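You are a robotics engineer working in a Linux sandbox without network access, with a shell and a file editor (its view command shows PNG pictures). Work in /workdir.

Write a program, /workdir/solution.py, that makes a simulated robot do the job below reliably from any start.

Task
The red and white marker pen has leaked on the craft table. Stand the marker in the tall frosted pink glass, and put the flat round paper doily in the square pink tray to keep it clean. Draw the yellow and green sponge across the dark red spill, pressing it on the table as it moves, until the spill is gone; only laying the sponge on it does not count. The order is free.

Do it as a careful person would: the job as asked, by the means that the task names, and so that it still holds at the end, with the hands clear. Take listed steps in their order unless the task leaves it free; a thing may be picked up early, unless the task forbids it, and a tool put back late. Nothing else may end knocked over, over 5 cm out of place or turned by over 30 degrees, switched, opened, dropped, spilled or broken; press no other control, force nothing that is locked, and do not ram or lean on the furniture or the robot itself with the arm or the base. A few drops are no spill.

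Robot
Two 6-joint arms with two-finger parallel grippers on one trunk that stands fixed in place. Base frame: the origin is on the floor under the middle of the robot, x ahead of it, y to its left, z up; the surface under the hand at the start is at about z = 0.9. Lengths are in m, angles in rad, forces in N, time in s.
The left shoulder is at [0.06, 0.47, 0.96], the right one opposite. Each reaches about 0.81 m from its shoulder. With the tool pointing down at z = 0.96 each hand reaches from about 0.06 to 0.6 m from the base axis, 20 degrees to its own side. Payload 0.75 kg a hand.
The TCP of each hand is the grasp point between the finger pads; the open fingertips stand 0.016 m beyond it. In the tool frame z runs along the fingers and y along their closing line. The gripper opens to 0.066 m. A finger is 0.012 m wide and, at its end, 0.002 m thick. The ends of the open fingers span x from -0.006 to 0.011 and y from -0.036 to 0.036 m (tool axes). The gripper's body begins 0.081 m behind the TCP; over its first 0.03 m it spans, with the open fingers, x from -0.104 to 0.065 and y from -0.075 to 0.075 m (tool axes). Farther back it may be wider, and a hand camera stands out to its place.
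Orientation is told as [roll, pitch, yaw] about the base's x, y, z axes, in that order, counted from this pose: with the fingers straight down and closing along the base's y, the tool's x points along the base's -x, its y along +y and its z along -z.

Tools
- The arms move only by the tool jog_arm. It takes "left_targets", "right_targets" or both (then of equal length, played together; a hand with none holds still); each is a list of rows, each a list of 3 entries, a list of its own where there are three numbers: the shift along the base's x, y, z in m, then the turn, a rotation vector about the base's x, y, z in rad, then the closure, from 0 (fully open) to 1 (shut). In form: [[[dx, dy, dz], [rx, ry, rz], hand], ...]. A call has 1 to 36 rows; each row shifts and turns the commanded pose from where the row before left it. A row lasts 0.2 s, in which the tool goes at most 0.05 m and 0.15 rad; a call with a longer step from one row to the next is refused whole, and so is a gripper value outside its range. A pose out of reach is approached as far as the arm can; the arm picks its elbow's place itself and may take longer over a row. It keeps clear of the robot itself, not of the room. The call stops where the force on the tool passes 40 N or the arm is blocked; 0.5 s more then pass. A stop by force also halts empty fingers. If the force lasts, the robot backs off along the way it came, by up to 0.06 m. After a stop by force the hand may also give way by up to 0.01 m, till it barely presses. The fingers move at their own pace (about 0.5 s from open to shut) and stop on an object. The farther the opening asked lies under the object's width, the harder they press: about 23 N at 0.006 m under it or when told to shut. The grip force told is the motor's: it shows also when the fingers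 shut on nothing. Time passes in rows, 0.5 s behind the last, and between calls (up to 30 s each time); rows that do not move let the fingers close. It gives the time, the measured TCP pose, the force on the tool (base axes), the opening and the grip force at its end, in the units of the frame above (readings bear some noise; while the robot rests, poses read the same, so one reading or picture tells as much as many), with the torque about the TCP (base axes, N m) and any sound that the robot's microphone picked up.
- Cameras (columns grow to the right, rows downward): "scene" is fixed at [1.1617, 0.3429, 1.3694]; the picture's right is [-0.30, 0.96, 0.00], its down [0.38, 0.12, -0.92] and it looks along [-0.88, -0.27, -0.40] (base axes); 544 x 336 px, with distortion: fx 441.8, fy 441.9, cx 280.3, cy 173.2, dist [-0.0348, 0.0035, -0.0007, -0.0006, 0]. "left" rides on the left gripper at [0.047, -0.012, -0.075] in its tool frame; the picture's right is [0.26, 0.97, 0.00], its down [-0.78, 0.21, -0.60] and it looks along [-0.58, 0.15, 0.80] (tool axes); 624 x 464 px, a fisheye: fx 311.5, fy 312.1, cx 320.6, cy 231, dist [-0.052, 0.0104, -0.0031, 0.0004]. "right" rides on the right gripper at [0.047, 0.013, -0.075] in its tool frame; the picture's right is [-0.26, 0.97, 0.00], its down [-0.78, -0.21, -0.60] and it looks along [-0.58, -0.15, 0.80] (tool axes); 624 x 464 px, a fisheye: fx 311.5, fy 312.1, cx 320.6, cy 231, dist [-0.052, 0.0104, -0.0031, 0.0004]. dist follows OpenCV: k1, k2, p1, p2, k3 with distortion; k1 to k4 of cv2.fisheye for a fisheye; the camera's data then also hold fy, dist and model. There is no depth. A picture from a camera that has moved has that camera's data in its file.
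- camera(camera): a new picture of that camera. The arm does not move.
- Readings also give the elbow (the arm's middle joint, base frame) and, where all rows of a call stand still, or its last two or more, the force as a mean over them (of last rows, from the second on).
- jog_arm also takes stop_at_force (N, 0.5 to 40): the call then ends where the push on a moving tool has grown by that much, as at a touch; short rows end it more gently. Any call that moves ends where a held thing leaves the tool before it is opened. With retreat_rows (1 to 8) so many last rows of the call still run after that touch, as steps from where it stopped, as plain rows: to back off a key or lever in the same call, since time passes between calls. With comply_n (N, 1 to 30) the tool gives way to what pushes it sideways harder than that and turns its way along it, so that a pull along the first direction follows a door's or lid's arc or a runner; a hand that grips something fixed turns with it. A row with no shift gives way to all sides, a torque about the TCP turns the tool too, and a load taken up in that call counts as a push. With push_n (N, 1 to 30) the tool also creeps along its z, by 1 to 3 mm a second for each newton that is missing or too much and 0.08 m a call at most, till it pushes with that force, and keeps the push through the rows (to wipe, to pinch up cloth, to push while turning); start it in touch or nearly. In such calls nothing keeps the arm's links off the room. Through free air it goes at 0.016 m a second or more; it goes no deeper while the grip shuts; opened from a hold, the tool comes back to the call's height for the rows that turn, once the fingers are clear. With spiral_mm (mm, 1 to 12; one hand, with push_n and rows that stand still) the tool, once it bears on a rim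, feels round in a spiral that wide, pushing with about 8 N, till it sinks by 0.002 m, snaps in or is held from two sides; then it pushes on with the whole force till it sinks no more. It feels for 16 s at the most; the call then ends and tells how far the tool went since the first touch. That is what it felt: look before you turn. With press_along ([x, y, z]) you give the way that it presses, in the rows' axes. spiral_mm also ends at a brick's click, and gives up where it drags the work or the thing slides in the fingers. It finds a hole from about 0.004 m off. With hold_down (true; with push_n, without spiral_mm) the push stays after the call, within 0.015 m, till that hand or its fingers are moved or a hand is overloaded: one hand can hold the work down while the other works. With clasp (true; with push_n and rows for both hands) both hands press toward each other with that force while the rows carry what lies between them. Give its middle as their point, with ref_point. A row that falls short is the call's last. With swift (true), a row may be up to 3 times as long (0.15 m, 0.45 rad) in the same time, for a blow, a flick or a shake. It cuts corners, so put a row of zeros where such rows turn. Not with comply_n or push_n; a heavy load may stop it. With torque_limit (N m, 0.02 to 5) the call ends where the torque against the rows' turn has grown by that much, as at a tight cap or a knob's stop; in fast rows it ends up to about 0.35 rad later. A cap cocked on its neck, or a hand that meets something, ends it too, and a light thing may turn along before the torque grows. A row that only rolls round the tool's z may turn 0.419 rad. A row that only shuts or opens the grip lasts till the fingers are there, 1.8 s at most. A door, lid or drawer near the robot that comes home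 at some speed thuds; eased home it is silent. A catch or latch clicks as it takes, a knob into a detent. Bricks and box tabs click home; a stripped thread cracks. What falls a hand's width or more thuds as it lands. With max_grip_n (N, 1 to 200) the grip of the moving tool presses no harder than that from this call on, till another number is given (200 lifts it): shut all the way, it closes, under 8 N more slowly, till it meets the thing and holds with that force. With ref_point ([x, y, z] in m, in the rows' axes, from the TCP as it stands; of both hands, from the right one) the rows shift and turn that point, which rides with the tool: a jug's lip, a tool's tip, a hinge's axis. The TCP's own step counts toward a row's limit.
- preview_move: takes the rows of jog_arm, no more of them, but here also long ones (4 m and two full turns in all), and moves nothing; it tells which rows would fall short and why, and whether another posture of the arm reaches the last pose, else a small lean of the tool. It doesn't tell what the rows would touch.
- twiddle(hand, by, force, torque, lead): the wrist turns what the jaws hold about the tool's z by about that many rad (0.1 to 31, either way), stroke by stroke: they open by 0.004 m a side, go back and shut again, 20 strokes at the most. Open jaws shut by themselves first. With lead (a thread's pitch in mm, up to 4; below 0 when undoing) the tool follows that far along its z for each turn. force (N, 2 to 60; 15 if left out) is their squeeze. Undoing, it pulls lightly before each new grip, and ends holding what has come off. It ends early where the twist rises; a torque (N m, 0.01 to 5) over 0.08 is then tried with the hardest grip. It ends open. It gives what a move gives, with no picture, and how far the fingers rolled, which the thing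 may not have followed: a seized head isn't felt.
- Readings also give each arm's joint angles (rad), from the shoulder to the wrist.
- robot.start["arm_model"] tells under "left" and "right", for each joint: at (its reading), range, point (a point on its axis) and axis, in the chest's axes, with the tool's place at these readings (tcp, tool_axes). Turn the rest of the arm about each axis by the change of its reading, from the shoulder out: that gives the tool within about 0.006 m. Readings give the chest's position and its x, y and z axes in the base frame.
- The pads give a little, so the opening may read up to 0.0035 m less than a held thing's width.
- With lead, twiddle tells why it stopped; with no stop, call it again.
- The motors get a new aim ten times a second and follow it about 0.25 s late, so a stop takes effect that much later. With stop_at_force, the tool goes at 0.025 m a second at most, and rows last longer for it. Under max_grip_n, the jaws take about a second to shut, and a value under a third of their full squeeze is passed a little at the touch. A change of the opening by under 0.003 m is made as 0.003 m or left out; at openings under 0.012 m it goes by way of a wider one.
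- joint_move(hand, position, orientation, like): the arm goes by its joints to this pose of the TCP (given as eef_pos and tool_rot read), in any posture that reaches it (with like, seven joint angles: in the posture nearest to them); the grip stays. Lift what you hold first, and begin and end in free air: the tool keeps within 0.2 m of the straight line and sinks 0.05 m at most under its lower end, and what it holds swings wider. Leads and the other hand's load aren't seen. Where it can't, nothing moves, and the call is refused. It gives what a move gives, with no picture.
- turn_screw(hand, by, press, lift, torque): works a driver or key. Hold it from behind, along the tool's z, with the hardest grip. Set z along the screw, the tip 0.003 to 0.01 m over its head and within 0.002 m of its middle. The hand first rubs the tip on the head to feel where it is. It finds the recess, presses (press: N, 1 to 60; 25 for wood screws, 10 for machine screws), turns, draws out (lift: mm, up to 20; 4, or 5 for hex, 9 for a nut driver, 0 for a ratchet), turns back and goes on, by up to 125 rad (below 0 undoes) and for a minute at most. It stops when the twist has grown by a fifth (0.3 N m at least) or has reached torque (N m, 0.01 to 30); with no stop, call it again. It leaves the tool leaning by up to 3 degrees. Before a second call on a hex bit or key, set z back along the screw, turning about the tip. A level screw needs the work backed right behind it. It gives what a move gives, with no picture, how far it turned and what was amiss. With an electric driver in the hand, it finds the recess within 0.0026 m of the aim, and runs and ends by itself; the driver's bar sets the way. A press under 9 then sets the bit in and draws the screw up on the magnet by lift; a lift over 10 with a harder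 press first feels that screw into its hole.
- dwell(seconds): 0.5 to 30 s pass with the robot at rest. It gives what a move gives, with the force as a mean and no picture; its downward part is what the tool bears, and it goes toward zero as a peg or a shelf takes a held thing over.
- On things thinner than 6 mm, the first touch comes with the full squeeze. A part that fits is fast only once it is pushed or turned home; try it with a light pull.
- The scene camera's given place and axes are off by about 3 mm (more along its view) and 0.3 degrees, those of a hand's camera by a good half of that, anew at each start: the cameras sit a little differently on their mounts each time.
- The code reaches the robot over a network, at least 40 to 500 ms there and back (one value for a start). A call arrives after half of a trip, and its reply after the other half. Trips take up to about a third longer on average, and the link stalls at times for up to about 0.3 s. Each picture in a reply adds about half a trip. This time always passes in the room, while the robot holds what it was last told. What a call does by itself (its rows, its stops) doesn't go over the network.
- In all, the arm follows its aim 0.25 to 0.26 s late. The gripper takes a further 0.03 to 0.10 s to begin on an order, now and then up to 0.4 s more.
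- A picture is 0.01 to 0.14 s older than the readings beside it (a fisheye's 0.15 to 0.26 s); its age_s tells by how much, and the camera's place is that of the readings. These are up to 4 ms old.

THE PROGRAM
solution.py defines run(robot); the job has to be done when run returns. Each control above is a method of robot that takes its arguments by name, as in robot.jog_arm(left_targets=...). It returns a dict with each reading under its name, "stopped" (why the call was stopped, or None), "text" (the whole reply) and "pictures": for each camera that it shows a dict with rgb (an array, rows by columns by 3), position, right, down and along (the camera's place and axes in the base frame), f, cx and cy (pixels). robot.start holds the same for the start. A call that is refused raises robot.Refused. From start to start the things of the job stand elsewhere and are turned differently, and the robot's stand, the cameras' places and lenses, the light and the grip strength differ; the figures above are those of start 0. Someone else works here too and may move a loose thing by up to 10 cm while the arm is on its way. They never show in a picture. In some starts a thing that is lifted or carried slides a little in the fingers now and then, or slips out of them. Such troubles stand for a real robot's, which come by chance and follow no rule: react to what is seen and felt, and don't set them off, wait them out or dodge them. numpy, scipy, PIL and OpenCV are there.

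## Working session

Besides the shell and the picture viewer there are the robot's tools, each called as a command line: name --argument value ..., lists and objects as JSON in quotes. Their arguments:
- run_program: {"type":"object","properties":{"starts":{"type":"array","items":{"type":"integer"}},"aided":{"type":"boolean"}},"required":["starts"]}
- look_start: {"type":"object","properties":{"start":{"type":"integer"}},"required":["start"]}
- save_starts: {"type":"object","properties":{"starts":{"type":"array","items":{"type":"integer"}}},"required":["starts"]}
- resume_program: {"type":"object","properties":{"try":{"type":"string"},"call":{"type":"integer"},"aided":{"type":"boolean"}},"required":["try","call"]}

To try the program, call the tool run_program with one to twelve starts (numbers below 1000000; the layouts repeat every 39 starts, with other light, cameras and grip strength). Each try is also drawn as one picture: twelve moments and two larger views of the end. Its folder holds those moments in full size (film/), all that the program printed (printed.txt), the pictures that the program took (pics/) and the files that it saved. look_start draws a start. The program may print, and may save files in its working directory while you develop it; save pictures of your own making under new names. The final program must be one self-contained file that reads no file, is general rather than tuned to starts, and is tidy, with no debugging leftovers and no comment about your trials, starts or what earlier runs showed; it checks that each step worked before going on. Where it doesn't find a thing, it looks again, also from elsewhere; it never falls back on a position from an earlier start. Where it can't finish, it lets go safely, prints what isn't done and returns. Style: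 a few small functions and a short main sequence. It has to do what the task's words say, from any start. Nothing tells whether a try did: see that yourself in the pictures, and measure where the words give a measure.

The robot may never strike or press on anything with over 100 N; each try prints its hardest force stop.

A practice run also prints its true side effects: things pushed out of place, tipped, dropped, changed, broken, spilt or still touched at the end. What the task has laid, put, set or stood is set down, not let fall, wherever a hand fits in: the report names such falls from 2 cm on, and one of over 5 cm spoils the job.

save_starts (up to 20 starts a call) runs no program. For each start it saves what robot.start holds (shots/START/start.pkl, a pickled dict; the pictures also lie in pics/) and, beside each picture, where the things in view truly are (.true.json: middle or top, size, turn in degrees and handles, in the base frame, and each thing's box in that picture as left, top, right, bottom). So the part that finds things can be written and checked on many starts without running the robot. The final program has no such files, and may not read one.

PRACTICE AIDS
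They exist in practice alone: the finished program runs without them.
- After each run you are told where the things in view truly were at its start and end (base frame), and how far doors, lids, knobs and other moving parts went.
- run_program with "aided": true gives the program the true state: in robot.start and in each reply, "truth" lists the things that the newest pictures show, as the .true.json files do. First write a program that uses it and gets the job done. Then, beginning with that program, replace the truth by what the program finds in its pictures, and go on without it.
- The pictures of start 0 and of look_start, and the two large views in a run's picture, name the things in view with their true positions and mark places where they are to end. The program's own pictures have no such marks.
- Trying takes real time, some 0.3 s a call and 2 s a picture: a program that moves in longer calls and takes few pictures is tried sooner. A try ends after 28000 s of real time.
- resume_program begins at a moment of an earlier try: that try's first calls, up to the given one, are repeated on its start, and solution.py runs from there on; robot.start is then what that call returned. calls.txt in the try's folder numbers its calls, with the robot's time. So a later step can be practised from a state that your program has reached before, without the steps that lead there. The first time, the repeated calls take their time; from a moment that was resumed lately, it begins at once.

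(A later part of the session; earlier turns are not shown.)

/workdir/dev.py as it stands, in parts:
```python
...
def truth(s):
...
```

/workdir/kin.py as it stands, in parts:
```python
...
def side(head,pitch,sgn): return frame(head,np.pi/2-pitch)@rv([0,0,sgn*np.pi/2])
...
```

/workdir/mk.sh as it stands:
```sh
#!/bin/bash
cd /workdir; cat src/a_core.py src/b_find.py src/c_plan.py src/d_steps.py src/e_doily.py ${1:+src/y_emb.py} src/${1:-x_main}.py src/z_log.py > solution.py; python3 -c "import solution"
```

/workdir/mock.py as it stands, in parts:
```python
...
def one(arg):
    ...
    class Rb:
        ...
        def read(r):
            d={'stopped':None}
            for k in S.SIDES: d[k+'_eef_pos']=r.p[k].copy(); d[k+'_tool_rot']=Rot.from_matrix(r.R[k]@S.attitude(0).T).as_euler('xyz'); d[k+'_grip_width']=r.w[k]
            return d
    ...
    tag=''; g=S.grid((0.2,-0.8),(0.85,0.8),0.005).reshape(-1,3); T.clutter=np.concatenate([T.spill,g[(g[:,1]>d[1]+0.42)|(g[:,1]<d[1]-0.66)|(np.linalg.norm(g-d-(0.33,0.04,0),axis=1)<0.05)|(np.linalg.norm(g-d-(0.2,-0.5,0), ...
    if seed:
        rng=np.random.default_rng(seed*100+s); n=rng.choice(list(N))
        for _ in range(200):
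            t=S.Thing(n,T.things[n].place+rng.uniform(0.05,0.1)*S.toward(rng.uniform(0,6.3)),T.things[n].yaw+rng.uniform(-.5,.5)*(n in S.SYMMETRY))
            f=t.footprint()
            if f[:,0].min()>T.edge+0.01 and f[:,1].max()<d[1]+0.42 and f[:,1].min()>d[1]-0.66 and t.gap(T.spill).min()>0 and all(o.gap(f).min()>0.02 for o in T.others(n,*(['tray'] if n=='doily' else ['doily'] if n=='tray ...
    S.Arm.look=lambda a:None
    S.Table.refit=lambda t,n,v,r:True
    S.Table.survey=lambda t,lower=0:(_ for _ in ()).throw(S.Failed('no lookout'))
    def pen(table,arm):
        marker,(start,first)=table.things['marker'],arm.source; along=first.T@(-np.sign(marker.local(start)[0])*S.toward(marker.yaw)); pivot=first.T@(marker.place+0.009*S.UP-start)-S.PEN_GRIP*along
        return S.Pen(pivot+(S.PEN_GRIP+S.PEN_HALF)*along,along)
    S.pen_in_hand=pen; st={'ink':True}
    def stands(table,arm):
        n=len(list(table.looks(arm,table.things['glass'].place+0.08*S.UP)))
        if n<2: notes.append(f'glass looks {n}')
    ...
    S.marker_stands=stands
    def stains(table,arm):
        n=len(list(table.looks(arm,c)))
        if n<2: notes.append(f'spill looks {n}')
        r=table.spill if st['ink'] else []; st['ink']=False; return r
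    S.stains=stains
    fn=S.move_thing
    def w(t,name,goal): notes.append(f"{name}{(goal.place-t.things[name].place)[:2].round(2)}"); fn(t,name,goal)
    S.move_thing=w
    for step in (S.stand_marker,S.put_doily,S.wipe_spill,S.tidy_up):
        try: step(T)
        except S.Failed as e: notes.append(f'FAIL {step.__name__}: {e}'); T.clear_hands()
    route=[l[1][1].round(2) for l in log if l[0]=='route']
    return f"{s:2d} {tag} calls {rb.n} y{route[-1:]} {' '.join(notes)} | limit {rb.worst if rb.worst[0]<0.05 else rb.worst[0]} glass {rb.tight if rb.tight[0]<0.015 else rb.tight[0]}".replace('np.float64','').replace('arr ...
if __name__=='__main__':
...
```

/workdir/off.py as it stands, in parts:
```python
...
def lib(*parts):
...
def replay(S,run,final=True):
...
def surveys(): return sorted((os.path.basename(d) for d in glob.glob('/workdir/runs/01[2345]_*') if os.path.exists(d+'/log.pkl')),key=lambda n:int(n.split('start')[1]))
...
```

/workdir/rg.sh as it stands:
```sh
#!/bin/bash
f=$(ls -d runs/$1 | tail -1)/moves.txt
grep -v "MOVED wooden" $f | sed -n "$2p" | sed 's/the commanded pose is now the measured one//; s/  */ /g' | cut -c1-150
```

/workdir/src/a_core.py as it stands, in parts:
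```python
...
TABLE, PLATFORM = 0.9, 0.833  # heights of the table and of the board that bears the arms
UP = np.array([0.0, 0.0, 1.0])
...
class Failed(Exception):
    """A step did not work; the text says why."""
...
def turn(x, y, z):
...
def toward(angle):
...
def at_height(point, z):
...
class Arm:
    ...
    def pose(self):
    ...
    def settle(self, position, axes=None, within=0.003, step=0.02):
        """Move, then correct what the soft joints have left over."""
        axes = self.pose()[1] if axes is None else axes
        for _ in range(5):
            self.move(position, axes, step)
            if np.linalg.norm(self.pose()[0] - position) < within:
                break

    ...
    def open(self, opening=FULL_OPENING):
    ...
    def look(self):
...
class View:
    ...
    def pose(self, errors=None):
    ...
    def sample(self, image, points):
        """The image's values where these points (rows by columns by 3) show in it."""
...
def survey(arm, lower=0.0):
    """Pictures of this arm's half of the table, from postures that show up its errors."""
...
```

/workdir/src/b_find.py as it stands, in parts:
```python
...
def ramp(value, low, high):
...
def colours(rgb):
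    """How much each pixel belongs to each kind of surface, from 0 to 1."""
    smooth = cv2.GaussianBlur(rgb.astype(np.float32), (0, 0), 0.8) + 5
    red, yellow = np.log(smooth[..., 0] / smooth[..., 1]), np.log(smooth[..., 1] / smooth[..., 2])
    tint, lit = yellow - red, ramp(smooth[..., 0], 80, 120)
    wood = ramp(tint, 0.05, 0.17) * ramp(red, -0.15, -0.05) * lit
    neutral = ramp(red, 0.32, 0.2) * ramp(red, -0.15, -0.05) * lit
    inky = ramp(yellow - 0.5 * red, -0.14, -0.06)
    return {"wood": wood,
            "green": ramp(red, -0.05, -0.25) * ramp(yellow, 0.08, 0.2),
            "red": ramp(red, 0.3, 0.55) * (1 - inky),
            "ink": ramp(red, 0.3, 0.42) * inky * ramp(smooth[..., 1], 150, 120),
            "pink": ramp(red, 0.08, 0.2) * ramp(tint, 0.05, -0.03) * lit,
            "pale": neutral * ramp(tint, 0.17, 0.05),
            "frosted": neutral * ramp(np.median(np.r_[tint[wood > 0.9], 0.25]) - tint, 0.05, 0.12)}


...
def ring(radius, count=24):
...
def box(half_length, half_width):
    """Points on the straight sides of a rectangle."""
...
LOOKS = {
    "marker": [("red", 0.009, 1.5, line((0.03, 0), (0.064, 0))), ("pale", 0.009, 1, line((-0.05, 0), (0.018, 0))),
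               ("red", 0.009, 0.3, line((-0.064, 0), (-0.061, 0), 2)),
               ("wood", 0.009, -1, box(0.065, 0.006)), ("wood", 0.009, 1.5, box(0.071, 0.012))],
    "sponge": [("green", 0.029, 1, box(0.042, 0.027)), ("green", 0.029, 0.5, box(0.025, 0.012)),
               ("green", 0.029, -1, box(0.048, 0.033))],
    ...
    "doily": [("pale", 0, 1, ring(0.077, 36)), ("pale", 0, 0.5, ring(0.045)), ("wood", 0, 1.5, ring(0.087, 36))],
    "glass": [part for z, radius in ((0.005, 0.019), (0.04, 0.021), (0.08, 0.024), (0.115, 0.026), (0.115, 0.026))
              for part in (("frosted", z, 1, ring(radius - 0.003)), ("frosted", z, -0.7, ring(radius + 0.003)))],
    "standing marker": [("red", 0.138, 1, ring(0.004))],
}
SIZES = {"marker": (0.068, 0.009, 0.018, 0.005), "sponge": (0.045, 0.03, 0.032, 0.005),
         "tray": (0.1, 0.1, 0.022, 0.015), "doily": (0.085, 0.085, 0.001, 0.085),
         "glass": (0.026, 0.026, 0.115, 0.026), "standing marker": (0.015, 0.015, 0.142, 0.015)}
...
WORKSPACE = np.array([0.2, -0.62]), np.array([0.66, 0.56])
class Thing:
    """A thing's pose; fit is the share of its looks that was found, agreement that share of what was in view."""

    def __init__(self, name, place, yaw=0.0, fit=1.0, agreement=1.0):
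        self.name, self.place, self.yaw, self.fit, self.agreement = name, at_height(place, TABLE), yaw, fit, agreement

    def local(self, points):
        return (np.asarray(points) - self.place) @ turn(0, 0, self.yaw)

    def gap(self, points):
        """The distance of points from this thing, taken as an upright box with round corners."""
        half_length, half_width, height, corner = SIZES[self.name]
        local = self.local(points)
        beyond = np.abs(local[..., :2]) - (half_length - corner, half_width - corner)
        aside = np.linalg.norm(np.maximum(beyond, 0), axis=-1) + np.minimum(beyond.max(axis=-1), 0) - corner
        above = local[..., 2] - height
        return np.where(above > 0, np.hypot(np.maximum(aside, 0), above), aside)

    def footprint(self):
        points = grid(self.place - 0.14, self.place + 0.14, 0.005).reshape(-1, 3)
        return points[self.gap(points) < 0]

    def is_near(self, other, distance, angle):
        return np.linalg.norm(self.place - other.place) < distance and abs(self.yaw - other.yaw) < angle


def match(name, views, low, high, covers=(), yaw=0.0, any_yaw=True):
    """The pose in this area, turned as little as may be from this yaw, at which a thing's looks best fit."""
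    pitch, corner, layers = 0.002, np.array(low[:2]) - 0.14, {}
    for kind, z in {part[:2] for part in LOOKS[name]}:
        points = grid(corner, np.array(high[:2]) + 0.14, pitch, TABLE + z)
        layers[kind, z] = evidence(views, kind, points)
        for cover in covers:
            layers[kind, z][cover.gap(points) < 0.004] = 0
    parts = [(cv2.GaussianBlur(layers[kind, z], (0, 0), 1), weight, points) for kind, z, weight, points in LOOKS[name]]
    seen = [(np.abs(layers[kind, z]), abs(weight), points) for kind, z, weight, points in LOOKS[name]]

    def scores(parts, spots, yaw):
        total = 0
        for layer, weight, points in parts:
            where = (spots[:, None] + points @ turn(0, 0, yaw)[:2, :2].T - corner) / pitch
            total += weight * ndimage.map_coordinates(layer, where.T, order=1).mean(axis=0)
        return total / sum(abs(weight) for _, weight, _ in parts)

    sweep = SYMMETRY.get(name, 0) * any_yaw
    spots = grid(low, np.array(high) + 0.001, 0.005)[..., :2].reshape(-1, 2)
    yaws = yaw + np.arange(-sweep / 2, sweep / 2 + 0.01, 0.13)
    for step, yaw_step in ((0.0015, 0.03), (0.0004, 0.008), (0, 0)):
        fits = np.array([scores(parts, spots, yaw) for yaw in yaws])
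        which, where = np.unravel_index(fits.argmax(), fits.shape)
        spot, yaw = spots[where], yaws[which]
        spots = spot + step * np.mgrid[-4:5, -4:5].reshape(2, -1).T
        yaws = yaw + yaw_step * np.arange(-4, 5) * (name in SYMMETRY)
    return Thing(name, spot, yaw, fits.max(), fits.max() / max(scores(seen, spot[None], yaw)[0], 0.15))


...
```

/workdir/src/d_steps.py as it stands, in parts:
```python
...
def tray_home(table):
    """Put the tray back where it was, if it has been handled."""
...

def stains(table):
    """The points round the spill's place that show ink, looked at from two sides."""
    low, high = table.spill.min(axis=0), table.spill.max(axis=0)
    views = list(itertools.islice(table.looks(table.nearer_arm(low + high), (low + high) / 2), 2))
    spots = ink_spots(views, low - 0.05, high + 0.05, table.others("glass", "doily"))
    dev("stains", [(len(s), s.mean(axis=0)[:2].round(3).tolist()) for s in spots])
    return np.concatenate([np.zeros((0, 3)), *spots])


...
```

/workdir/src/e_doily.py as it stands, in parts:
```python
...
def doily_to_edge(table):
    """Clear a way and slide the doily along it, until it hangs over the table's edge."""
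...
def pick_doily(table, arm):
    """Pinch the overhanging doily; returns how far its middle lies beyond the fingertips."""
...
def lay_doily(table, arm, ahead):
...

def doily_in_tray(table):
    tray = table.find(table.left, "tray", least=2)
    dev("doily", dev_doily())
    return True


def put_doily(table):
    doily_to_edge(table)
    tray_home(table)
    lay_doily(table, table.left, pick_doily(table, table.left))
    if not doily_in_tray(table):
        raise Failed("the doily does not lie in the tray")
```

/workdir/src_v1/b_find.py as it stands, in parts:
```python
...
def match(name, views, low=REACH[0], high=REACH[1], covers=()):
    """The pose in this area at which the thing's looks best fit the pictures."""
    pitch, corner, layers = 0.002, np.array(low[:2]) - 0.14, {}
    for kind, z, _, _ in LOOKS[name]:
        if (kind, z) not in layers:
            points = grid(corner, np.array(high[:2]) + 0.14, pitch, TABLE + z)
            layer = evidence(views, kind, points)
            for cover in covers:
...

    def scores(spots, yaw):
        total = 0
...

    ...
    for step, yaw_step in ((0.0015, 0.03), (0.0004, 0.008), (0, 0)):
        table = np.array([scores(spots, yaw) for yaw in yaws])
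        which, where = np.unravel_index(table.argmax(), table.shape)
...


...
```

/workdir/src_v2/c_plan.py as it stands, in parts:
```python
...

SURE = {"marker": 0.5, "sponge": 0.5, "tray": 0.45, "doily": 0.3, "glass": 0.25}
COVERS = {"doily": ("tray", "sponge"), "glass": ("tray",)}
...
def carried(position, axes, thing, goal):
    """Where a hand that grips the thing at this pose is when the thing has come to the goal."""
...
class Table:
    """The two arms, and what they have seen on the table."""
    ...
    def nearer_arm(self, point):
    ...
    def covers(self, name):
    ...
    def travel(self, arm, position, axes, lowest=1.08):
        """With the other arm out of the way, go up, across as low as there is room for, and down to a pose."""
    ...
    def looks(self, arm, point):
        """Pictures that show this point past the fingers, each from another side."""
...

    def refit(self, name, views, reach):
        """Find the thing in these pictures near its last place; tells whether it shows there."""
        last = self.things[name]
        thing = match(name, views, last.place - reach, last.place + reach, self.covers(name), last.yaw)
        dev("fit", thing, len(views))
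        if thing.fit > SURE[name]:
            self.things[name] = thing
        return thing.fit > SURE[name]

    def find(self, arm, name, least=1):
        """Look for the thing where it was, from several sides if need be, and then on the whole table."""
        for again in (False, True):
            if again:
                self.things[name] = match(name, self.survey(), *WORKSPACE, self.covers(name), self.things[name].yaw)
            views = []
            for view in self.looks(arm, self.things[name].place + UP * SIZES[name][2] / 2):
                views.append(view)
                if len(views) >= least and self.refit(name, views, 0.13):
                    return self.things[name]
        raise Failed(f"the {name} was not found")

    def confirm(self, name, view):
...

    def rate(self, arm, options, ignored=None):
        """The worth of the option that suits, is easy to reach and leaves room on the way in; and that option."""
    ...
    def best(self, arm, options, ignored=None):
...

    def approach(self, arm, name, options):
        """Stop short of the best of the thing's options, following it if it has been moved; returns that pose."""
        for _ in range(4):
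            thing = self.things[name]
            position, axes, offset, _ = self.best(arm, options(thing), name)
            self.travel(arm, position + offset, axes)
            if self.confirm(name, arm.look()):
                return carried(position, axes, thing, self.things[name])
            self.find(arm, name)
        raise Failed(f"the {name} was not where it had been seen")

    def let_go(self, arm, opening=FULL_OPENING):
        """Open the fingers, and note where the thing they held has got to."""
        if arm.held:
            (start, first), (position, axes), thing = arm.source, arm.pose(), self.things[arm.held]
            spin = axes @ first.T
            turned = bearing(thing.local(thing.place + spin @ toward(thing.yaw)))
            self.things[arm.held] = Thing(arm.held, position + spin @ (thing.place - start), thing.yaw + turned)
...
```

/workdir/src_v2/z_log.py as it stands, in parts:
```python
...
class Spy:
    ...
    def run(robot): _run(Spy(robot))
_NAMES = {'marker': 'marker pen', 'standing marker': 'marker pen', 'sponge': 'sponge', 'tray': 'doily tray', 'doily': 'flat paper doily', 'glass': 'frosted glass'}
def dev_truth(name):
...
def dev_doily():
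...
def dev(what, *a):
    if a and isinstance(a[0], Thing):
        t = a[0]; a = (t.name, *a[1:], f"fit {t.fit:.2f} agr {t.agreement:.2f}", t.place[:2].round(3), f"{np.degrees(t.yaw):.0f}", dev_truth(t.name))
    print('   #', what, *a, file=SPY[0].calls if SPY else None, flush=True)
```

```bash
cd /workdir; python3 - <<'E'
s=open('src/b_find.py').read()
s=s.replace('''neutral * ramp(np.median(np.r_[tint[wood > 0.9], 0.25]) - tint, 0.05, 0.12)}''','''neutral * ramp(tint / np.median(np.r_[tint[wood > 0.9], 0.25]), 0.8, 0.25)}''')
a=s.index('    "glass": [part'); b=s.index('    "standing marker": [(')
s=s[:a]+'''    "glass": [("frosted", z, sign * weight, ring(radius - sign * 0.002)) for sign in (1, -1)
              for z, radius, weight in ((0.003, 0.02, 1), (0.06, 0.023, 1), (0.115, 0.026, 3))],
'''+s[b:]
open('src/b_find.py','w').write(s)
E
cat > t.py <<'E'
from off import *
from multiprocessing import Pool
def one(run):
    S=lib('a_core','b_find','c_plan')
    arms,views=replay(S,run); vs=views[:16]
    tray=S.match('tray',vs,*S.WORKSPACE); t=S.match('glass',vs,*S.WORKSPACE,[tray]); hide=S.Thing('glass',t.place); S.SIZES['big']=(0.06,0.06,0.2,0.06); hide.name='big'
    t2=S.match('glass',vs,*S.WORKSPACE,[tray,hide])
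    single=max((S.match('glass',[v],t.place-0.2,t.place+0.2,[tray,hide]) for v in vs[8:12]),key=lambda x:x.fit)
    out=f"{run} glass {t.fit:.2f} second {t2.fit:.2f} {t2.place[:2].round(2)} single {single.fit:.2f} {single.place[:2].round(2)}"
    if run.startswith('016'):
        for v in views[16:]:
            tr=v.things['tray']; T=S.Thing(*tr)
            if v.arm.side!='left' or np.linalg.norm(v.pose()[0]-T.place)>0.36 or v.pose()[0][2]<1.12: continue
            sm=cv2.GaussianBlur(v.rgb.astype(np.float32),(0,0),0.8)+5; red=np.log(sm[...,0]/sm[...,1]); row=[]
            if v.sample(v.free,(T.place+np.c_[S.ring(0.07),np.zeros(24)])[None]).mean()<0.8: continue
            for pts in (S.ring(0.02),S.ring(0.05),S.ring(0.07),S.ring(0.078),0.074*np.array([(1,1),(1,-1),(-1,1),(-1,-1)]),S.box(0.092,0.092)):
                p=T.place+np.c_[pts,np.full(len(pts),0.004)]@S.turn(0,0,T.yaw).T; row.append(np.median(v.sample(red,p[None])))
            out+=f"\n    {v.n} {np.round(row,2)} G {v.sample(sm[...,1],T.place[None,None])[0,0]:.0f}"
    return out
for l in Pool(2).imap(one,[r for r in surveys() if r[:3] in('012','013')][::2]+['016_start0','016_start22','016_start7','016_start5']): print(l,flush=True)
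E
python3 t.py
```

```text
012_start0 glass 0.27 second 0.06 [ 0.6  -0.52] single 0.14 [ 0.24 -0.4 ]
013_start2 glass 0.32 second 0.08 [ 0.62 -0.51] single 0.15 [ 0.56 -0.48]
013_start4 glass 0.29 second 0.09 [0.39 0.11] single 0.13 [ 0.5  -0.41]
013_start6 glass 0.29 second 0.08 [ 0.57 -0.47] single 0.15 [ 0.52 -0.45]
013_start8 glass 0.26 second 0.09 [ 0.61 -0.51] single 0.12 [ 0.51 -0.5 ]
013_start10 glass 0.28 second 0.10 [0.66 0.42] single 0.16 [ 0.52 -0.45]
012_start12 glass 0.28 second 0.08 [ 0.62 -0.51] single 0.14 [ 0.62 -0.51]
013_start14 glass 0.29 second 0.09 [0.66 0.42] single 0.15 [ 0.51 -0.47]
016_start0 glass 0.27 second 0.07 [ 0.6  -0.51] single 0.14 [ 0.24 -0.4 ]
    106 [0.19 0.21 0.22 0.25 0.33 0.31] G 214
    109 [0.3  0.29 0.29 0.28 0.31 0.48] G 190
    112 [0.26 0.25 0.25 0.24 0.27 0.46] G 197
    142 [0.34 0.34 0.32 0.33 0.33 0.49] G 183
    145 [0.18 0.18 0.19 0.2  0.28 0.37] G 219
    148 [0.26 0.24 0.21 0.22 0.24 0.23] G 202
    167 [0.35 0.32 0.3  0.3  0.32 0.36] G 184
    170 [0.37 0.35 0.32 0.32 0.33 0.44] G 181
    194 [0.34 0.34 0.34 0.34 0.45 0.26] G 185
    224 [0.07 0.11 0.17 0.19 0.39 0.49] G 244
    227 [0.   0.1  0.16 0.19 0.37 0.47] G 259
    312 [0.08 0.1  0.15 0.16 0.39 0.5 ] G 239
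    315 [0.07 0.1  0.15 0.16 0.38 0.5 ] G 241
    342 [0.   0.06 0.08 0.16 0.32 0.48] G 259
    367 [0.   0.01 0.08 0.11 0.31 0.44] G 260
    423 [0.   0.07 0.12 0.15 0.34 0.49] G 258
    448 [0.   0.02 0.08 0.11 0.33 0.46] G 260
    504 [0.   0.02 0.06 0.12 0.29 0.46] G 260
    529 [0.   0.06 0.12 0.14 0.37 0.46] G 260
    585 [0.   0.05 0.1  0.12 0.33 0.47] G 259
    610 [-0.    0.05  0.11  0.14  0.37  0.46] G 260
016_start22 glass 0.31 second 0.09 [ 0.62 -0.51] single 0.14 [ 0.56 -0.48]
    158 [0.09 0.09 0.11 0.11 0.08 0.32] G 240
    234 [0.09 0.09 0.09 0.1  0.08 0.3 ] G 237
    310 [0.1  0.1  0.11 0.11 0.09 0.31] G 236
    372 [0.15 0.12 0.1  0.11 0.11 0.36] G 210
    418 [0.01 0.01 0.04 0.05 0.11 0.36] G 243
    421 [0.01 0.01 0.03 0.04 0.08 0.32] G 248
    483 [-0.    0.    0.    0.    0.03  0.25] G 260
    565 [0.   0.   0.   0.   0.04 0.25] G 260
    647 [-0.    0.    0.    0.    0.05  0.26] G 260
    723 [0.01 0.01 0.03 0.04 0.12 0.33] G 249
    799 [-0.    0.    0.    0.01  0.06  0.27] G 260
    875 [0.01 0.01 0.03 0.04 0.11 0.31] G 252
    951 [0.01 0.01 0.03 0.04 0.11 0.31] G 252
016_start7 glass 0.28 second 0.09 [ 0.2  -0.54] single 0.15 [ 0.52 -0.49]
    246 [0.26 0.22 0.2  0.23 0.19 0.31] G 194
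    347 [0.03 0.05 0.1  0.16 0.25 0.33] G 251
    350 [0.   0.04 0.08 0.16 0.34 0.38] G 257
    479 [0.03 0.06 0.09 0.15 0.31 0.46] G 253
    482 [0.   0.01 0.06 0.12 0.29 0.32] G 260
    555 [0.   0.01 0.06 0.12 0.25 0.45] G 260
    558 [0.01 0.02 0.06 0.13 0.3  0.34] G 259
    631 [0.05 0.06 0.09 0.17 0.34 0.47] G 230
    634 [0.03 0.04 0.08 0.15 0.33 0.34] G 252
    707 [0.   0.04 0.08 0.13 0.27 0.46] G 260
    710 [0.   0.02 0.06 0.13 0.3  0.34] G 259
016_start5 glass 0.31 second 0.09 [0.22 0.47] single 0.16 [ 0.52 -0.48]
    160 [0.34 0.34 0.34 0.34 0.32 0.42] G 132
    269 [0.34 0.34 0.34 0.34 0.32 0.44] G 140
    272 [0.34 0.34 0.34 0.34 0.32 0.43] G 138
    298 [0.34 0.32 0.31 0.32 0.34 0.45] G 142
    304 [0.33 0.33 0.32 0.32 0.33 0.45] G 132
    324 [0.33 0.32 0.31 0.32 0.32 0.45] G 126
    327 [0.33 0.32 0.31 0.32 0.32 0.45] G 136
    366 [0.33 0.32 0.31 0.31 0.32 0.41] G 142
    369 [0.34 0.31 0.28 0.31 0.33 0.43] G 131
    401 [0.33 0.33 0.34 0.33 0.28 0.37] G 144
    404 [0.22 0.23 0.22 0.24 0.28 0.25] G 157
    429 [0.01 0.05 0.1  0.15 0.37 0.43] G 171
    432 [0.01 0.05 0.09 0.13 0.34 0.42] G 181
    445 [0.01 0.03 0.1  0.09 0.34 0.43] G 199
    479 [0.01 0.04 0.09 0.11 0.34 0.45] G 186
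    526 [0.01 0.03 0.09 0.1  0.34 0.43] G 183
    560 [0.01 0.03 0.09 0.1  0.34 0.45] G 183
    682 [0.01 0.03 0.1  0.1  0.34 0.43] G 187
    716 [0.01 0.03 0.09 0.1  0.34 0.44] G 172
    763 [0.01 0.03 0.1  0.09 0.34 0.43] G 164
    797 [0.01 0.04 0.1  0.1  0.34 0.45] G 169
```

```bash
cd /workdir; python3 pk.py 3 0.66 016_start22 158 372 418 421 483 016_start5 404
```

```text
(no output)
```

View /workdir/pics/v.png

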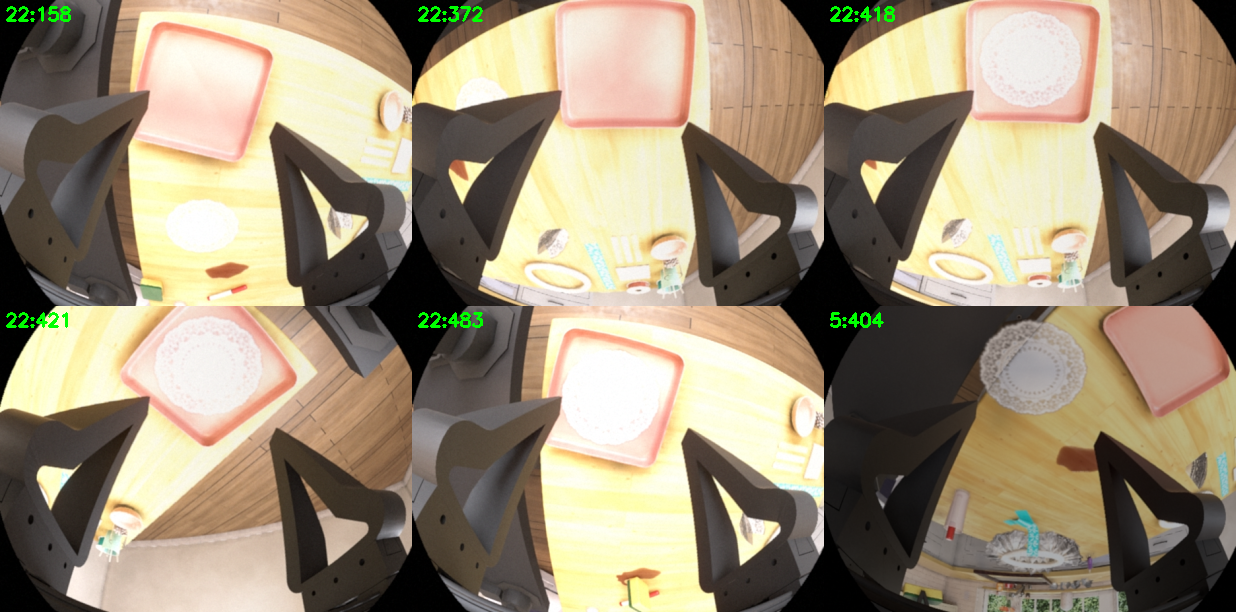

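```bash
cd /workdir; python3 - <<'E'
s=open('src/b_find.py').read()
s=s.replace('''            "pale": neutral''','''            "white": ramp(np.log(np.abs(red) + 0.05), -0.6, -3) * lit,
            "pale": neutral''')
s=s.replace('''    "standing marker": [(''','''    "laid doily": [("white", 0.004, 1, ring(0.03)), ("white", 0.004, 1, ring(0.075, 36)),
                   ("white", 0.004, -2, ring(0.087, 36))],
    "standing marker": [(''')
open('src/b_find.py','w').write(s)
E
cat > t.py <<'E'
from off import *
import re
from multiprocessing import Pool
def one(run):
    S=lib('a_core','b_find','c_plan')
    arms,views=replay(S,run); out=run; mv=open(f'runs/{run}/moves.txt').read().split('\n'); n=0; rows={}
    for v in views[16:]:
        T=S.Thing(*v.things['tray'])
        if v.arm.side=='left' and not(np.linalg.norm(v.pose()[0]-T.place)>0.36 or v.pose()[0][2]<1.12) and v.sample(v.free,(T.place+np.c_[S.ring(0.07),np.zeros(24)])[None]).mean()>0.8:
            t=S.match('laid doily',[v],T.place-0.05,T.place+0.05); d=np.subtract(v.truth['flat paper doily']['centre'],v.truth['doily tray']['centre'])[:2]
            rows.setdefault('in' if np.linalg.norm(d)<0.03 else 'empty',[]).append(f"{t.fit:.2f}"+(f"({1000*np.linalg.norm((t.place-T.place)[:2]-d):.0f})" if np.linalg.norm(d)<0.03 else ''))
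        i=[k for k,l in enumerate(mv) if l.startswith(f'{v.n} camera')][0]
        j=max(k for k in range(i) if re.match(r'\d+ camera',mv[k]))
        m=re.search(r'# fit (\w+)',mv[i+1])
        if m and any('# best' in l for l in mv[j:i]) and v.pose()[0][2]<1.3 and n<11:
            name=m[1]; last=S.Thing(*v.things[name]); cov=[S.Thing(*v.things[o]) for o in S.COVERS.get(name,())]; n+=1
            def both(last):
                h=S.match(name,[v],last.place,last.place,cov,last.yaw,any_yaw=False); a=S.match(name,[v],last.place-0.05,last.place+0.05,cov,last.yaw); return f"{h.fit:.2f}/{h.agreement:.2f}>{a.fit:.2f}"
            out+=f"\n  {v.n} {name} {both(last)} | moved: "+' '.join(both(S.Thing(name,last.place+d*S.toward(last.yaw+a),last.yaw)) for d,a in ((0.02,0),(0.02,1.57),(0.04,3.14),(0.08,-1.57)))
    return out+f"\n  {rows}".replace("'",'')
for l in Pool(2).imap(one,['016_start0','016_start22','016_start7','016_start5']): print(l,flush=True)
E
python3 t.py
```

```text
016_start0
  70 marker 0.64/0.72>0.64 | moved: 0.49/0.59>0.63 -0.02/-0.02>0.64 -0.05/-0.06>0.63 -0.05/-0.16>0.11
  84 glass 0.22/0.39>0.22 | moved: 0.08/0.15>0.22 0.05/0.11>0.22 0.01/0.01>0.22 0.03/0.21>0.05
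  117 tray 0.43/0.88>0.44 | moved: 0.44/0.74>0.44 0.26/0.57>0.45 0.35/0.74>0.43 0.24/0.53>0.35
  152 doily 0.66/0.96>0.66 | moved: 0.36/0.53>0.66 0.30/0.47>0.66 0.14/0.22>0.66 0.03/0.04>0.26
  175 tray 0.45/0.94>0.47 | moved: 0.47/0.87>0.47 0.25/0.57>0.47 0.35/0.82>0.47 0.13/0.26>0.25
  212 tray 0.44/0.87>0.44 | moved: 0.34/0.74>0.44 0.32/0.67>0.44 0.33/0.64>0.44 0.19/0.29>0.39
  243 sponge 0.63/0.71>0.63 | moved: 0.46/0.51>0.63 0.38/0.44>0.63 0.25/0.31>0.63 -0.12/-0.17>0.58
  267 sponge 0.57/0.79>0.57 | moved: 0.37/0.49>0.57 0.33/0.44>0.57 0.26/0.31>0.57 -0.12/-0.18>0.54
  291 sponge 0.63/0.74>0.63 | moved: 0.45/0.50>0.63 0.39/0.44>0.63 0.25/0.31>0.63 -0.11/-0.17>0.48
  320 tray 0.46/0.93>0.46 | moved: 0.44/0.86>0.46 0.21/0.45>0.46 0.36/0.80>0.46 0.11/0.23>0.30
  {empty: [0.12, 0.07, 0.08, 0.04, 0.11, 0.05, 0.03, 0.03, 0.03], in: [0.42(7), 0.53(7), 0.43(2), 0.44(2), 0.61(3), 0.65(2), 0.58(2), 0.65(2), 0.64(2), 0.61(3), 0.62(3), 0.63(2)]}
016_start22
  64 marker 0.70/0.77>0.70 | moved: 0.54/0.59>0.70 -0.16/-0.38>0.71 0.07/0.10>0.69 -0.13/-0.27>0.12
  97 marker 0.67/0.72>0.67 | moved: 0.58/0.63>0.67 0.10/0.11>0.67 -0.02/-0.02>0.67 -0.03/-0.12>0.12
  109 glass 0.20/0.34>0.20 | moved: 0.16/0.22>0.20 0.09/0.20>0.19 -0.01/-0.02>0.19 0.05/0.36>0.06
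  115 glass 0.19/0.33>0.19 | moved: 0.16/0.20>0.19 0.09/0.19>0.19 -0.00/-0.02>0.19 0.06/0.37>0.06
  121 glass 0.19/0.34>0.20 | moved: 0.17/0.22>0.20 0.08/0.18>0.20 0.00/0.01>0.20 0.06/0.38>0.06
  127 glass 0.18/0.32>0.20 | moved: 0.19/0.25>0.20 0.08/0.18>0.20 -0.01/-0.02>0.20 0.05/0.37>0.06
  376 doily 0.64/0.95>0.64 | moved: 0.35/0.50>0.64 0.32/0.48>0.64 0.13/0.22>0.64 0.01/0.01>0.30
  407 tray 0.35/0.76>0.35 | moved: 0.27/0.63>0.35 0.26/0.60>0.35 0.26/0.55>0.35 0.14/0.24>0.25
  437 sponge 0.60/0.71>0.60 | moved: 0.45/0.51>0.60 0.34/0.39>0.60 0.24/0.30>0.60 -0.10/-0.16>0.16
  {empty: [0.22, 0.22, 0.21, 0.13], in: [0.38(5), 0.40(5), 0.30(9), 0.32(7), 0.33(7), 0.36(5), 0.34(7), 0.35(6), 0.35(5)]}
016_start7
  70 marker 0.29/0.36>0.29 | moved: 0.19/0.24>0.29 0.11/0.16>0.23 -0.30/-0.36>0.29 -0.06/-0.22>0.11
  78 marker 0.28/0.35>0.22 | moved: 0.20/0.25>0.29 0.09/0.15>0.23 -0.30/-0.36>0.28 -0.07/-0.24>0.11
  86 marker 0.28/0.35>0.27 | moved: 0.20/0.25>0.28 0.08/0.13>0.23 -0.31/-0.37>0.28 -0.07/-0.24>0.11
  94 marker 0.31/0.38>0.31 | moved: 0.20/0.26>0.31 0.11/0.16>0.24 -0.29/-0.35>0.31 -0.07/-0.23>0.11
  116 marker 0.30/0.36>0.29 | moved: 0.21/0.27>0.30 0.08/0.12>0.22 -0.30/-0.36>0.30 -0.08/-0.26>0.11
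  124 marker 0.29/0.37>0.23 | moved: 0.19/0.25>0.29 0.11/0.17>0.23 -0.29/-0.35>0.30 -0.07/-0.22>0.11
  132 marker 0.29/0.36>0.23 | moved: 0.21/0.26>0.29 0.09/0.13>0.23 -0.28/-0.33>0.29 -0.07/-0.23>0.11
  140 marker 0.31/0.38>0.29 | moved: 0.20/0.27>0.30 0.10/0.15>0.29 -0.29/-0.35>0.31 -0.07/-0.23>0.11
  162 marker 0.28/0.34>0.27 | moved: 0.20/0.26>0.28 0.08/0.12>0.27 -0.30/-0.36>0.28 -0.07/-0.25>0.11
  170 marker 0.30/0.36>0.23 | moved: 0.21/0.27>0.30 0.10/0.15>0.23 -0.30/-0.36>0.30 -0.07/-0.23>0.11
  178 marker 0.30/0.37>0.30 | moved: 0.20/0.26>0.29 0.11/0.17>0.30 -0.29/-0.35>0.30 -0.08/-0.25>0.11
  {empty: [0.08], in: [0.48(3), 0.54(4), 0.49(2), 0.56(2), 0.58(2), 0.53(2), 0.47(1), 0.45(3), 0.55(1), 0.54(2)]}
016_start5
  70 marker -0.40/-0.47>0.09 | moved: -0.40/-0.48>0.09 -0.36/-0.48>0.22 -0.39/-0.43>0.03 -0.06/-0.24>0.09
  78 marker 0.60/0.67>0.67 | moved: 0.32/0.34>0.67 0.04/0.05>0.67 0.25/0.29>0.67 -0.25/-0.50>0.18
  103 marker 0.55/0.61>0.68 | moved: 0.26/0.28>0.68 -0.06/-0.07>0.68 0.31/0.35>0.67 -0.25/-0.51>0.15
  117 glass 0.25/0.41>0.25 | moved: 0.09/0.14>0.25 0.06/0.10>0.25 0.02/0.02>0.25 0.02/0.07>0.06
  170 sponge 0.58/0.62>0.58 | moved: 0.42/0.45>0.58 0.40/0.43>0.57 0.22/0.30>0.57 -0.07/-0.11>0.40
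  277 tray 0.38/0.92>0.37 | moved: 0.32/0.94>0.38 0.23/0.59>0.38 0.32/0.84>0.38 0.19/0.45>0.26
  308 doily 0.64/0.97>0.64 | moved: 0.34/0.49>0.64 0.32/0.49>0.64 0.13/0.22>0.64 0.03/0.03>0.27
  332 tray 0.41/0.91>0.43 | moved: 0.36/0.94>0.43 0.22/0.56>0.42 0.35/0.81>0.43 0.06/0.14>0.22
  374 tray 0.40/0.92>0.41 | moved: 0.34/0.95>0.40 0.22/0.60>0.40 0.34/0.82>0.40 0.07/0.17>0.22
  418 tray 0.43/0.93>0.43 | moved: 0.30/0.69>0.43 0.31/0.68>0.43 0.29/0.65>0.43 0.24/0.38>0.36
  602 sponge 0.39/0.42>0.50 | moved: 0.24/0.24>0.51 0.39/0.42>0.51 0.22/0.25>0.51 -0.02/-0.04>0.42
  {empty: [0.05, 0.05, 0.05, 0.04, 0.04, 0.03, 0.03, 0.04, 0.03, 0.08, 0.08], in: [0.60(9), 0.58(8), 0.61(2), 0.48(2), 0.61(2), 0.48(2), 0.60(2), 0.48(2), 0.61(2), 0.47(2)]}
```

```bash
cd /workdir; python3 - <<'E'
import re,glob,numpy as np
for f in sorted(glob.glob('runs/016_*/moves.txt')+glob.glob('runs/021_*/moves.txt')):
    R=[]
    for l in open(f):
        m=re.match(r'(\d+) ([lr]) t=\S+ \d+ \[([^\]]*)\] \[([^\]]*)\] F \[([^\]]*)\]',l)
        if m: R.append((int(m[1]),float(m[3].split()[2]),float(m[5].split(',')[2])))
    R=np.array(R); hi=R[R[:,1]>0.97]; print(f[5:16],'free max',hi[:,2].max(),np.percentile(hi[:,2],95).round(1),'over15:',[(int(a),round(b,3),c) for a,b,c in R if c>15][:14])
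E
./rg.sh 016_start5 1,2000 | grep -E "^3(3[2-9]|4[0-9]|5[0-3]) " | cut -c1-125
```

```text
016_start0/ free max 14.0 11.0 over15: [(156, np.float64(0.92), np.float64(18.8)), (157, np.float64(0.92), np.float64(16.5)), (158, np.float64(0.919), np.float64(16.9))]
016_start22 free max 15.1 12.3 over15: [(380, np.float64(0.918), np.float64(16.6)), (381, np.float64(0.918), np.float64(15.6)), (382, np.float64(0.918), np.float64(15.3)), (449, np.float64(0.928), np.float64(17.4)), (450, np.float64(0.93), np.float64(21.9)), (451, np.float64(0.919), np.float64(22.5)), (464, np.float64(1.123), np.float64(15.1))]
016_start5/ free max 14.5 12.2 over15: [(313, np.float64(0.919), np.float64(18.3)), (344, np.float64(0.93), np.float64(18.1)), (345, np.float64(0.93), np.float64(22.5)), (346, np.float64(0.93), np.float64(28.5)), (353, np.float64(0.93), np.float64(18.1)), (354, np.float64(0.93), np.float64(24.6)), (355, np.float64(0.93), np.float64(33.9)), (356, np.float64(0.92), np.float64(24.1)), (391, np.float64(0.927), np.float64(18.8)), (392, np.float64(0.926), np.float64(20.5)), (394, np.float64(0.927), np.float64(16.0))]
016_start7/ free max 13.7 11.2 over15: [(254, np.float64(0.918), np.float64(18.5)), (255, np.float64(0.919), np.float64(19.3)), (256, np.float64(0.919), np.float64(17.8))]
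021_start0/ free max 13.5 12.3 over15: []
021_start22 free max 14.8 11.9 over15: []
021_start5/ free max 15.5 13.3 over15: [(41, np.float64(1.138), np.float64(15.5))]
021_start7/ free max 15.3 11.8 over15: [(36, np.float64(1.129), np.float64(15.3))]
332 camera left
333 l t=476.0 2 [0.4043 0.1652 0.9496] [ 0. 0. -1.] F [15.6, -13.4, 2.4] w 0.035 0.1 
334 l t=477.3 3 [0.4036 0.1668 0.9322] [ 0.01 -0.01 -1. ] F [8.7, -7.1, 3.6] w 0.035 0.1 
335 l t=478.2 1 [0.4036 0.1667 0.9284] [ 0.01 -0.01 -1. ] F [-7.2, 5.7, 0.3] w 0.035 0.2 
336 l t=479.0 1 [0.404 0.1662 0.9224] [-0. 0. -1.] F [-13.8, 12.0, -3.5] w 0.035 0.1 
337 l t=480.7 4 [0.4043 0.1659 0.9222] [-0. 0. -1.] F [-10.9, 8.6, 0.5] w 0.0036 33.0 
338 l t=481.8 2 [0.4043 0.1668 0.9295] [-0.01 0.01 -1. ] F [-7.7, 6.7, -4.8] w 0.0032 32.9 
339 l t=482.6 1 [0.4045 0.1667 0.9304] [-0.01 0.01 -1. ] F [-1.2, 1.8, -4.3] w 0.003 33.4 
340 l t=483.5 1 [0.4045 0.1666 0.9312] [-0.01 0.01 -1. ] F [-0.7, 1.1, -8.8] w 0.003 32.4 
341 l t=484.4 1 [0.4052 0.1659 0.9376] [-0. 0. -1.] F [5.9, -4.5, -3.3] w 0.0028 33.3 
342 l t=486.5 7 [0.3694 0.0765 0.9508] [ 0.03 -0.02 -1. ] F [-12.4, 16.3, -3.0] w 0.0026 32.7 
343 l t=487.4 1 [0.3677 0.0759 0.9391] [ 0.01 0.01 -1. ] F [-9.2, 12.0, -1.9] w 0.0028 32.9 
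344 l t=488.4 2 [0.3677 0.0739 0.9302] [ 0. -0.01 -1. ] F [8.2, -10.7, 18.1] w 0.0034 33.1 
345 l t=489.3 1 [0.3676 0.0739 0.9302] [ 0.01 -0.01 -1. ] F [9.2, -11.0, 22.5] w 0.0036 32.8 
346 l t=490.2 1 [0.3677 0.0739 0.9301] [ 0.01 -0.01 -1. ] F [8.7, -12.2, 28.5] w 0.0036 33.2 
347 l t=491.6 1 [0.3678 0.074 0.9302] [ 0.01 -0.02 -1. ] F [3.8, -4.8, 3.2] w 0.0036 32.6 stopped in row 1 (left hand): the f
348 l t=492.7 2 [0.3692 0.074 0.9795] [-0. 0.01 -1. ] F [-2.9, 4.0, -8.7] w 0.002 32.7 
349 l t=493.9 3 [0.4047 0.1625 0.9865] [-0.01 -0.01 -1. ] F [16.8, -13.8, 3.1] w 0.002 32.8 
350 l t=494.9 1 [0.4022 0.1672 0.9571] [-0. -0. -1.] F [13.8, -12.0, 1.8] w 0.0022 32.8 
351 l t=496.4 4 [0.4041 0.1668 0.9365] [ 0.02 -0.02 -1. ] F [1.5, -3.3, 8.5] w 0.0032 32.9 
352 l t=497.5 2 [0.4046 0.1671 0.9297] [ 0.01 0. -1. ] F [-13.9, 10.6, 9.0] w 0.0034 33.0 
353 l t=498.4 1 [0.4051 0.1666 0.9296] [ 0.01 0. -1. ] F [-13.6, 11.8, 18.1] w 0.0032 32.5 
```

```bash
cd /workdir; python3 - <<'E'
s=open('src/b_find.py').read()
s=s.replace('''    """A thing's pose; fit is the share of its looks that was found, agreement that share of what was in view."""

    def __init__(self, name, place, yaw=0.0, fit=1.0, agreement=1.0):
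        self.name, self.place, self.yaw, self.fit, self.agreement = name, at_height(place, TABLE), yaw, fit, agreement
''','''    """A thing's pose on the table; fit is the share of its looks that was found there."""

    def __init__(self, name, place, yaw=0.0, fit=1.0):
        self.name, self.place, self.yaw, self.fit = name, at_height(place, TABLE), yaw, fit
''')
s=s.replace('''    seen = [(np.abs(layers[kind, z]), abs(weight), points) for kind, z, weight, points in LOOKS[name]]
''','').replace('def scores(parts, spots, yaw):','def scores(spots, yaw):').replace('scores(parts, spots, yaw) for','scores(spots, yaw) for')
s=s.replace('fits.max(), fits.max() / max(scores(seen, spot[None], yaw)[0], 0.15))','fits.max())')
open('src/b_find.py','w').write(s)
s=open('src/z_log.py').read()
s=s.replace(' agr {t.agreement:.2f}','')
open('src/z_log.py','w').write(s)
s=open('src/a_core.py').read()
s=s.replace('''        """Move, then correct what the soft joints have left over."""''','''        """Move, then correct what the soft joints have left over, unless the hand has come to bear on something."""''')
s=s.replace('''            if np.linalg.norm(self.pose()[0] - position) < within:
                break''','''            if np.linalg.norm(self.pose()[0] - position) < within or self.reading[self.side + "_contact_force"][2] > 17:
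                break''')
open('src/a_core.py','w').write(s)
s=open('src/c_plan.py').read()
s=s.replace('"glass": 0.25}','"glass": 0.19}')
a=s.index('    def refit('); b=s.index('    def rate(')
s=s[:a]+'''    def refit(self, name, views, reach):
        """The best fit for the thing in these pictures, within that reach of its last place."""
        last = self.things[name]
        thing = match(name, views, last.place - reach, last.place + reach, self.covers(name), last.yaw, reach > 0)
        dev("fit", thing, len(views), reach)
        return thing

    def find(self, arm, name, least=1):
        """Look for the thing where it was, from several sides if need be, and then on the whole table."""
        for again in (False, True):
            if again:
                self.things[name] = match(name, self.survey(), *WORKSPACE, self.covers(name), self.things[name].yaw)
            views = []
            for view in self.looks(arm, self.things[name].place + UP * SIZES[name][2] / 2):
                views.append(view)
                if len(views) >= least and (thing := self.refit(name, views, 0.13)).fit > SURE[name]:
                    self.things[name] = thing
                    return thing
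        raise Failed(f"the {name} was not found")

'''+s[b:]
a=s.index('    def approach('); b=s.index('    def let_go(')
s=s[:a]+'''    def approach(self, arm, name, options):
        """Stop short of the best of the thing's options, following it if it has been moved; returns that pose."""
        false_alarm = np.inf  # the fit of a close look that seemed poor though the thing had not been moved
        for _ in range(4):
            thing = self.things[name]
            position, axes, offset, _ = self.best(arm, options(thing), name)
            self.travel(arm, position + offset, axes)
            views = [arm.look()]
            here, around = self.refit(name, views, 0), self.refit(name, views, 0.05)
            if here.fit > min(max(around.fit - 0.03, SURE[name] / 2), 0.8 * false_alarm):
                if name in ("glass", "sponge") and here.fit > SURE[name]:
                    self.things[name] = here
                return carried(position, axes, thing, self.things[name])
            false_alarm = here.fit if self.find(arm, name).is_near(thing, 0.008, 0.1) else np.inf
        raise Failed(f"the {name} was not where it had been seen")

'''+s[b:]
open('src/c_plan.py','w').write(s)
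s=open('src/e_doily.py').read()
a=s.index('def doily_in_tray'); 
s=s[:a]+'''def doily_in_tray(table):
    """Whether the doily shows well inside the tray, from two sides."""
    views = list(itertools.islice(table.looks(table.left, table.things["tray"].place), 2))
    tray = table.refit("tray", views, 0.03)
    doily = match("laid doily", views, tray.place - 0.05, tray.place + 0.05)
    dev("laid", doily, dev_doily())
    if doily.fit < 0.26 or np.abs(tray.local(doily.place)).max() > 0.025:
        return False
    table.things.update(tray=tray, doily=Thing("doily", doily.place))
    return True


def put_doily(table):
    doily_to_edge(table)
    tray_home(table)
    lay_doily(table, table.left, pick_doily(table, table.left))
    if not doily_in_tray(table):
        raise Failed("the doily does not lie in the tray")
'''
open('src/e_doily.py','w').write(s)
s=open('mock.py').read()
s=s.replace("S.Table.refit=lambda t,n,v,r:True","S.Table.refit=lambda t,n,v,r:t.things[n]\n    def laid(t): t.things['doily']=S.Thing('doily',t.things['tray'].place); return True\n    S.doily_in_tray=laid")
s=s.replace("d[k+'_grip_width']=r.w[k]","d[k+'_grip_width']=r.w[k]; d[k+'_contact_force']=[0,0,0]")
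s=s.replace("""    def stains(table,arm):
        n=len(list(table.looks(arm,c)))""","""    def stains(table):
        n=len(list(table.looks(table.nearer_arm(c),c)))""")
s=s.replace("    S.move_thing=w\n","    S.move_thing=w\n    fs=S.stroke\n    def w2(t,arm,goal): notes.append(arm.side[0]); return fs(t,arm,goal)\n    S.stroke=w2\n")
s=s.replace("""        try: step(T)
""","""        if step is S.wipe_spill: notes.append('W')
        try: step(T)
""").replace("' '.join(notes)","''.join(n if len(n)==1 else f' {n} ' for n in notes)")
open('mock.py','w').write(s)
E
./mk.sh; time python3 mock.py 0 | cut -c1-170
```

```text
 0  calls 205 y[(0.01)]  tray[0.02 0.06]  tray[-0.02 -0.06] Wrrrrrr | limit 0.2 glass 0.08
 1  calls 144 y[(0.11)] Wrrrr | limit 0.2 glass 0.122
 2  calls 156 y[(0.05)]  tray[0.02 0.01] Wrrrr | limit 0.18 glass 0.026
 3  calls 176 y[(-0.02)] r tray[0.1  0.04]  tray[-0.1  -0.04] Wrrr | limit 0.2 glass 0.091
 4  calls 156 y[(0.1)] Wrrrrr | limit 0.15 glass 0.098
 5  calls 195 y[(-0.02)] r tray[0.03 0.07]  tray[-0.03 -0.07] Wrrrr | limit 0.1 glass 0.075
 6  calls 158 y[(0.27)]  tray[0.1  0.04]  tray[-0.1  -0.04] Wrrr | limit 0.2 glass 0.024
 7  calls 138 y[(0.05)] Wrrrr | limit 0.2 glass 0.063
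 8  calls 154 y[(0.05)] rWrrrr | limit 0.15 glass 0.061
 9  calls 137 y[(0.1)] Wrrrr | limit 0.2 glass 0.071
10  calls 135 y[(0.1)] Wrrrr | limit 0.1 glass 0.074
11  calls 169 y[(0.29)]  tray[0.03 0.01]  tray[-0.03 -0.01] Wllll | limit 0.2 glass 0.12
12  calls 140 y[(0.05)] rWrrr | limit 0.2 glass 0.086
13  calls 137 y[(0.05)] rWrrr | limit 0.2 glass 0.073
14  calls 143 y[(0.1)]  tray[0.01 0.01] Wrrr | limit 0.19 glass 0.062
15  calls 171 y[(0.1)]  tray[0.01 0.01] Wrrrrr | limit 0.1 glass 0.092
16  calls 172 y[(0.0)]  tray[0.05 0.  ]  tray[-0.05  0.  ] Wrrrr | limit 0.2 glass 0.111
17  calls 134 y[(0.0)] Wrrrr | limit 0.1 glass 0.087
18  calls 203 y[(-0.02)] r tray[0.   0.13]  tray[ 0.   -0.13] Wrlrr | limit 0.2 glass 0.057
19  calls 135 y[(0.05)] Wrrrr | limit 0.13 glass 0.041
20  calls 174 y[(-0.07)]  tray[0.09 0.09]  tray[-0.09 -0.09] Wrrrr | limit 0.2 glass 0.024
21  calls 215 y[(-0.04)] r tray[0.   0.13]  tray[ 0.   -0.13] Wrrrrr | limit 0.19 glass 0.028
22  calls 154 y[(0.05)]  marker[0.04 0.  ] Wrrrr | limit 0.2 glass 0.021
23  calls 136 y[(-0.02)] rWrrr | limit 0.1 glass 0.115
24  calls 152 y[(0.01)]  tray[0.05 0.05]  tray[-0.05 -0.05] Wrrr | limit 0.1 glass 0.061
25  calls 117 y[(0.11)] Wrrr | limit 0.2 glass 0.037
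26  calls 119 y[(0.05)] Wrrr | limit 0.2 glass 0.025
27  calls 140 y[(0.05)] Wrrrr | limit 0.2 glass 0.125
28  calls 169 y[(0.26)] l tray[0.06 0.06]  tray[-0.06 -0.06] Wlll | limit 0.2 glass 0.074
29  calls 123 y[(0.05)] Wrrr | limit 0.2 glass 0.016
30  calls 193 y[(-0.03)] r tray[0.1 0.1]  tray[-0.1 -0.1] Wrrrr | limit 0.2 glass 0.077
31  calls 193 y[(-0.04)] r tray[0.04 0.1 ]  tray[-0.04 -0.1 ] Wrrrr | limit 0.2 glass 0.027
32  calls 186 y[(0.09)] r tray[0.01 0.03]  tray[-0.01 -0.03] Wrrrl | limit 0.2 glass 0.089
33  calls 136 y[(0.05)] Wrrrr | limit 0.18 glass 0.119
34  calls 165 y[(0.0)] rWrrrr | limit 0.2 glass 0.109
35  calls 180 y[(0.05)] r tray[0.02 0.05]  tray[-0.02 -0.05] Wrrr | limit 0.2 glass 0.036
36  calls 198 y[(0.22)] l tray[0.04 0.1 ]  tray[-0.04 -0.1 ] Wlllll | limit 0.2 glass 0.07
37  calls 136 y[(0.05)] rWrrr | limit 0.2 glass 0.063
38  calls 155 y[(0.05)] rWrrrr | limit 0.2 glass 0.02
real	0m44.796s
user	1m26.811s
sys	0m0.116s
```

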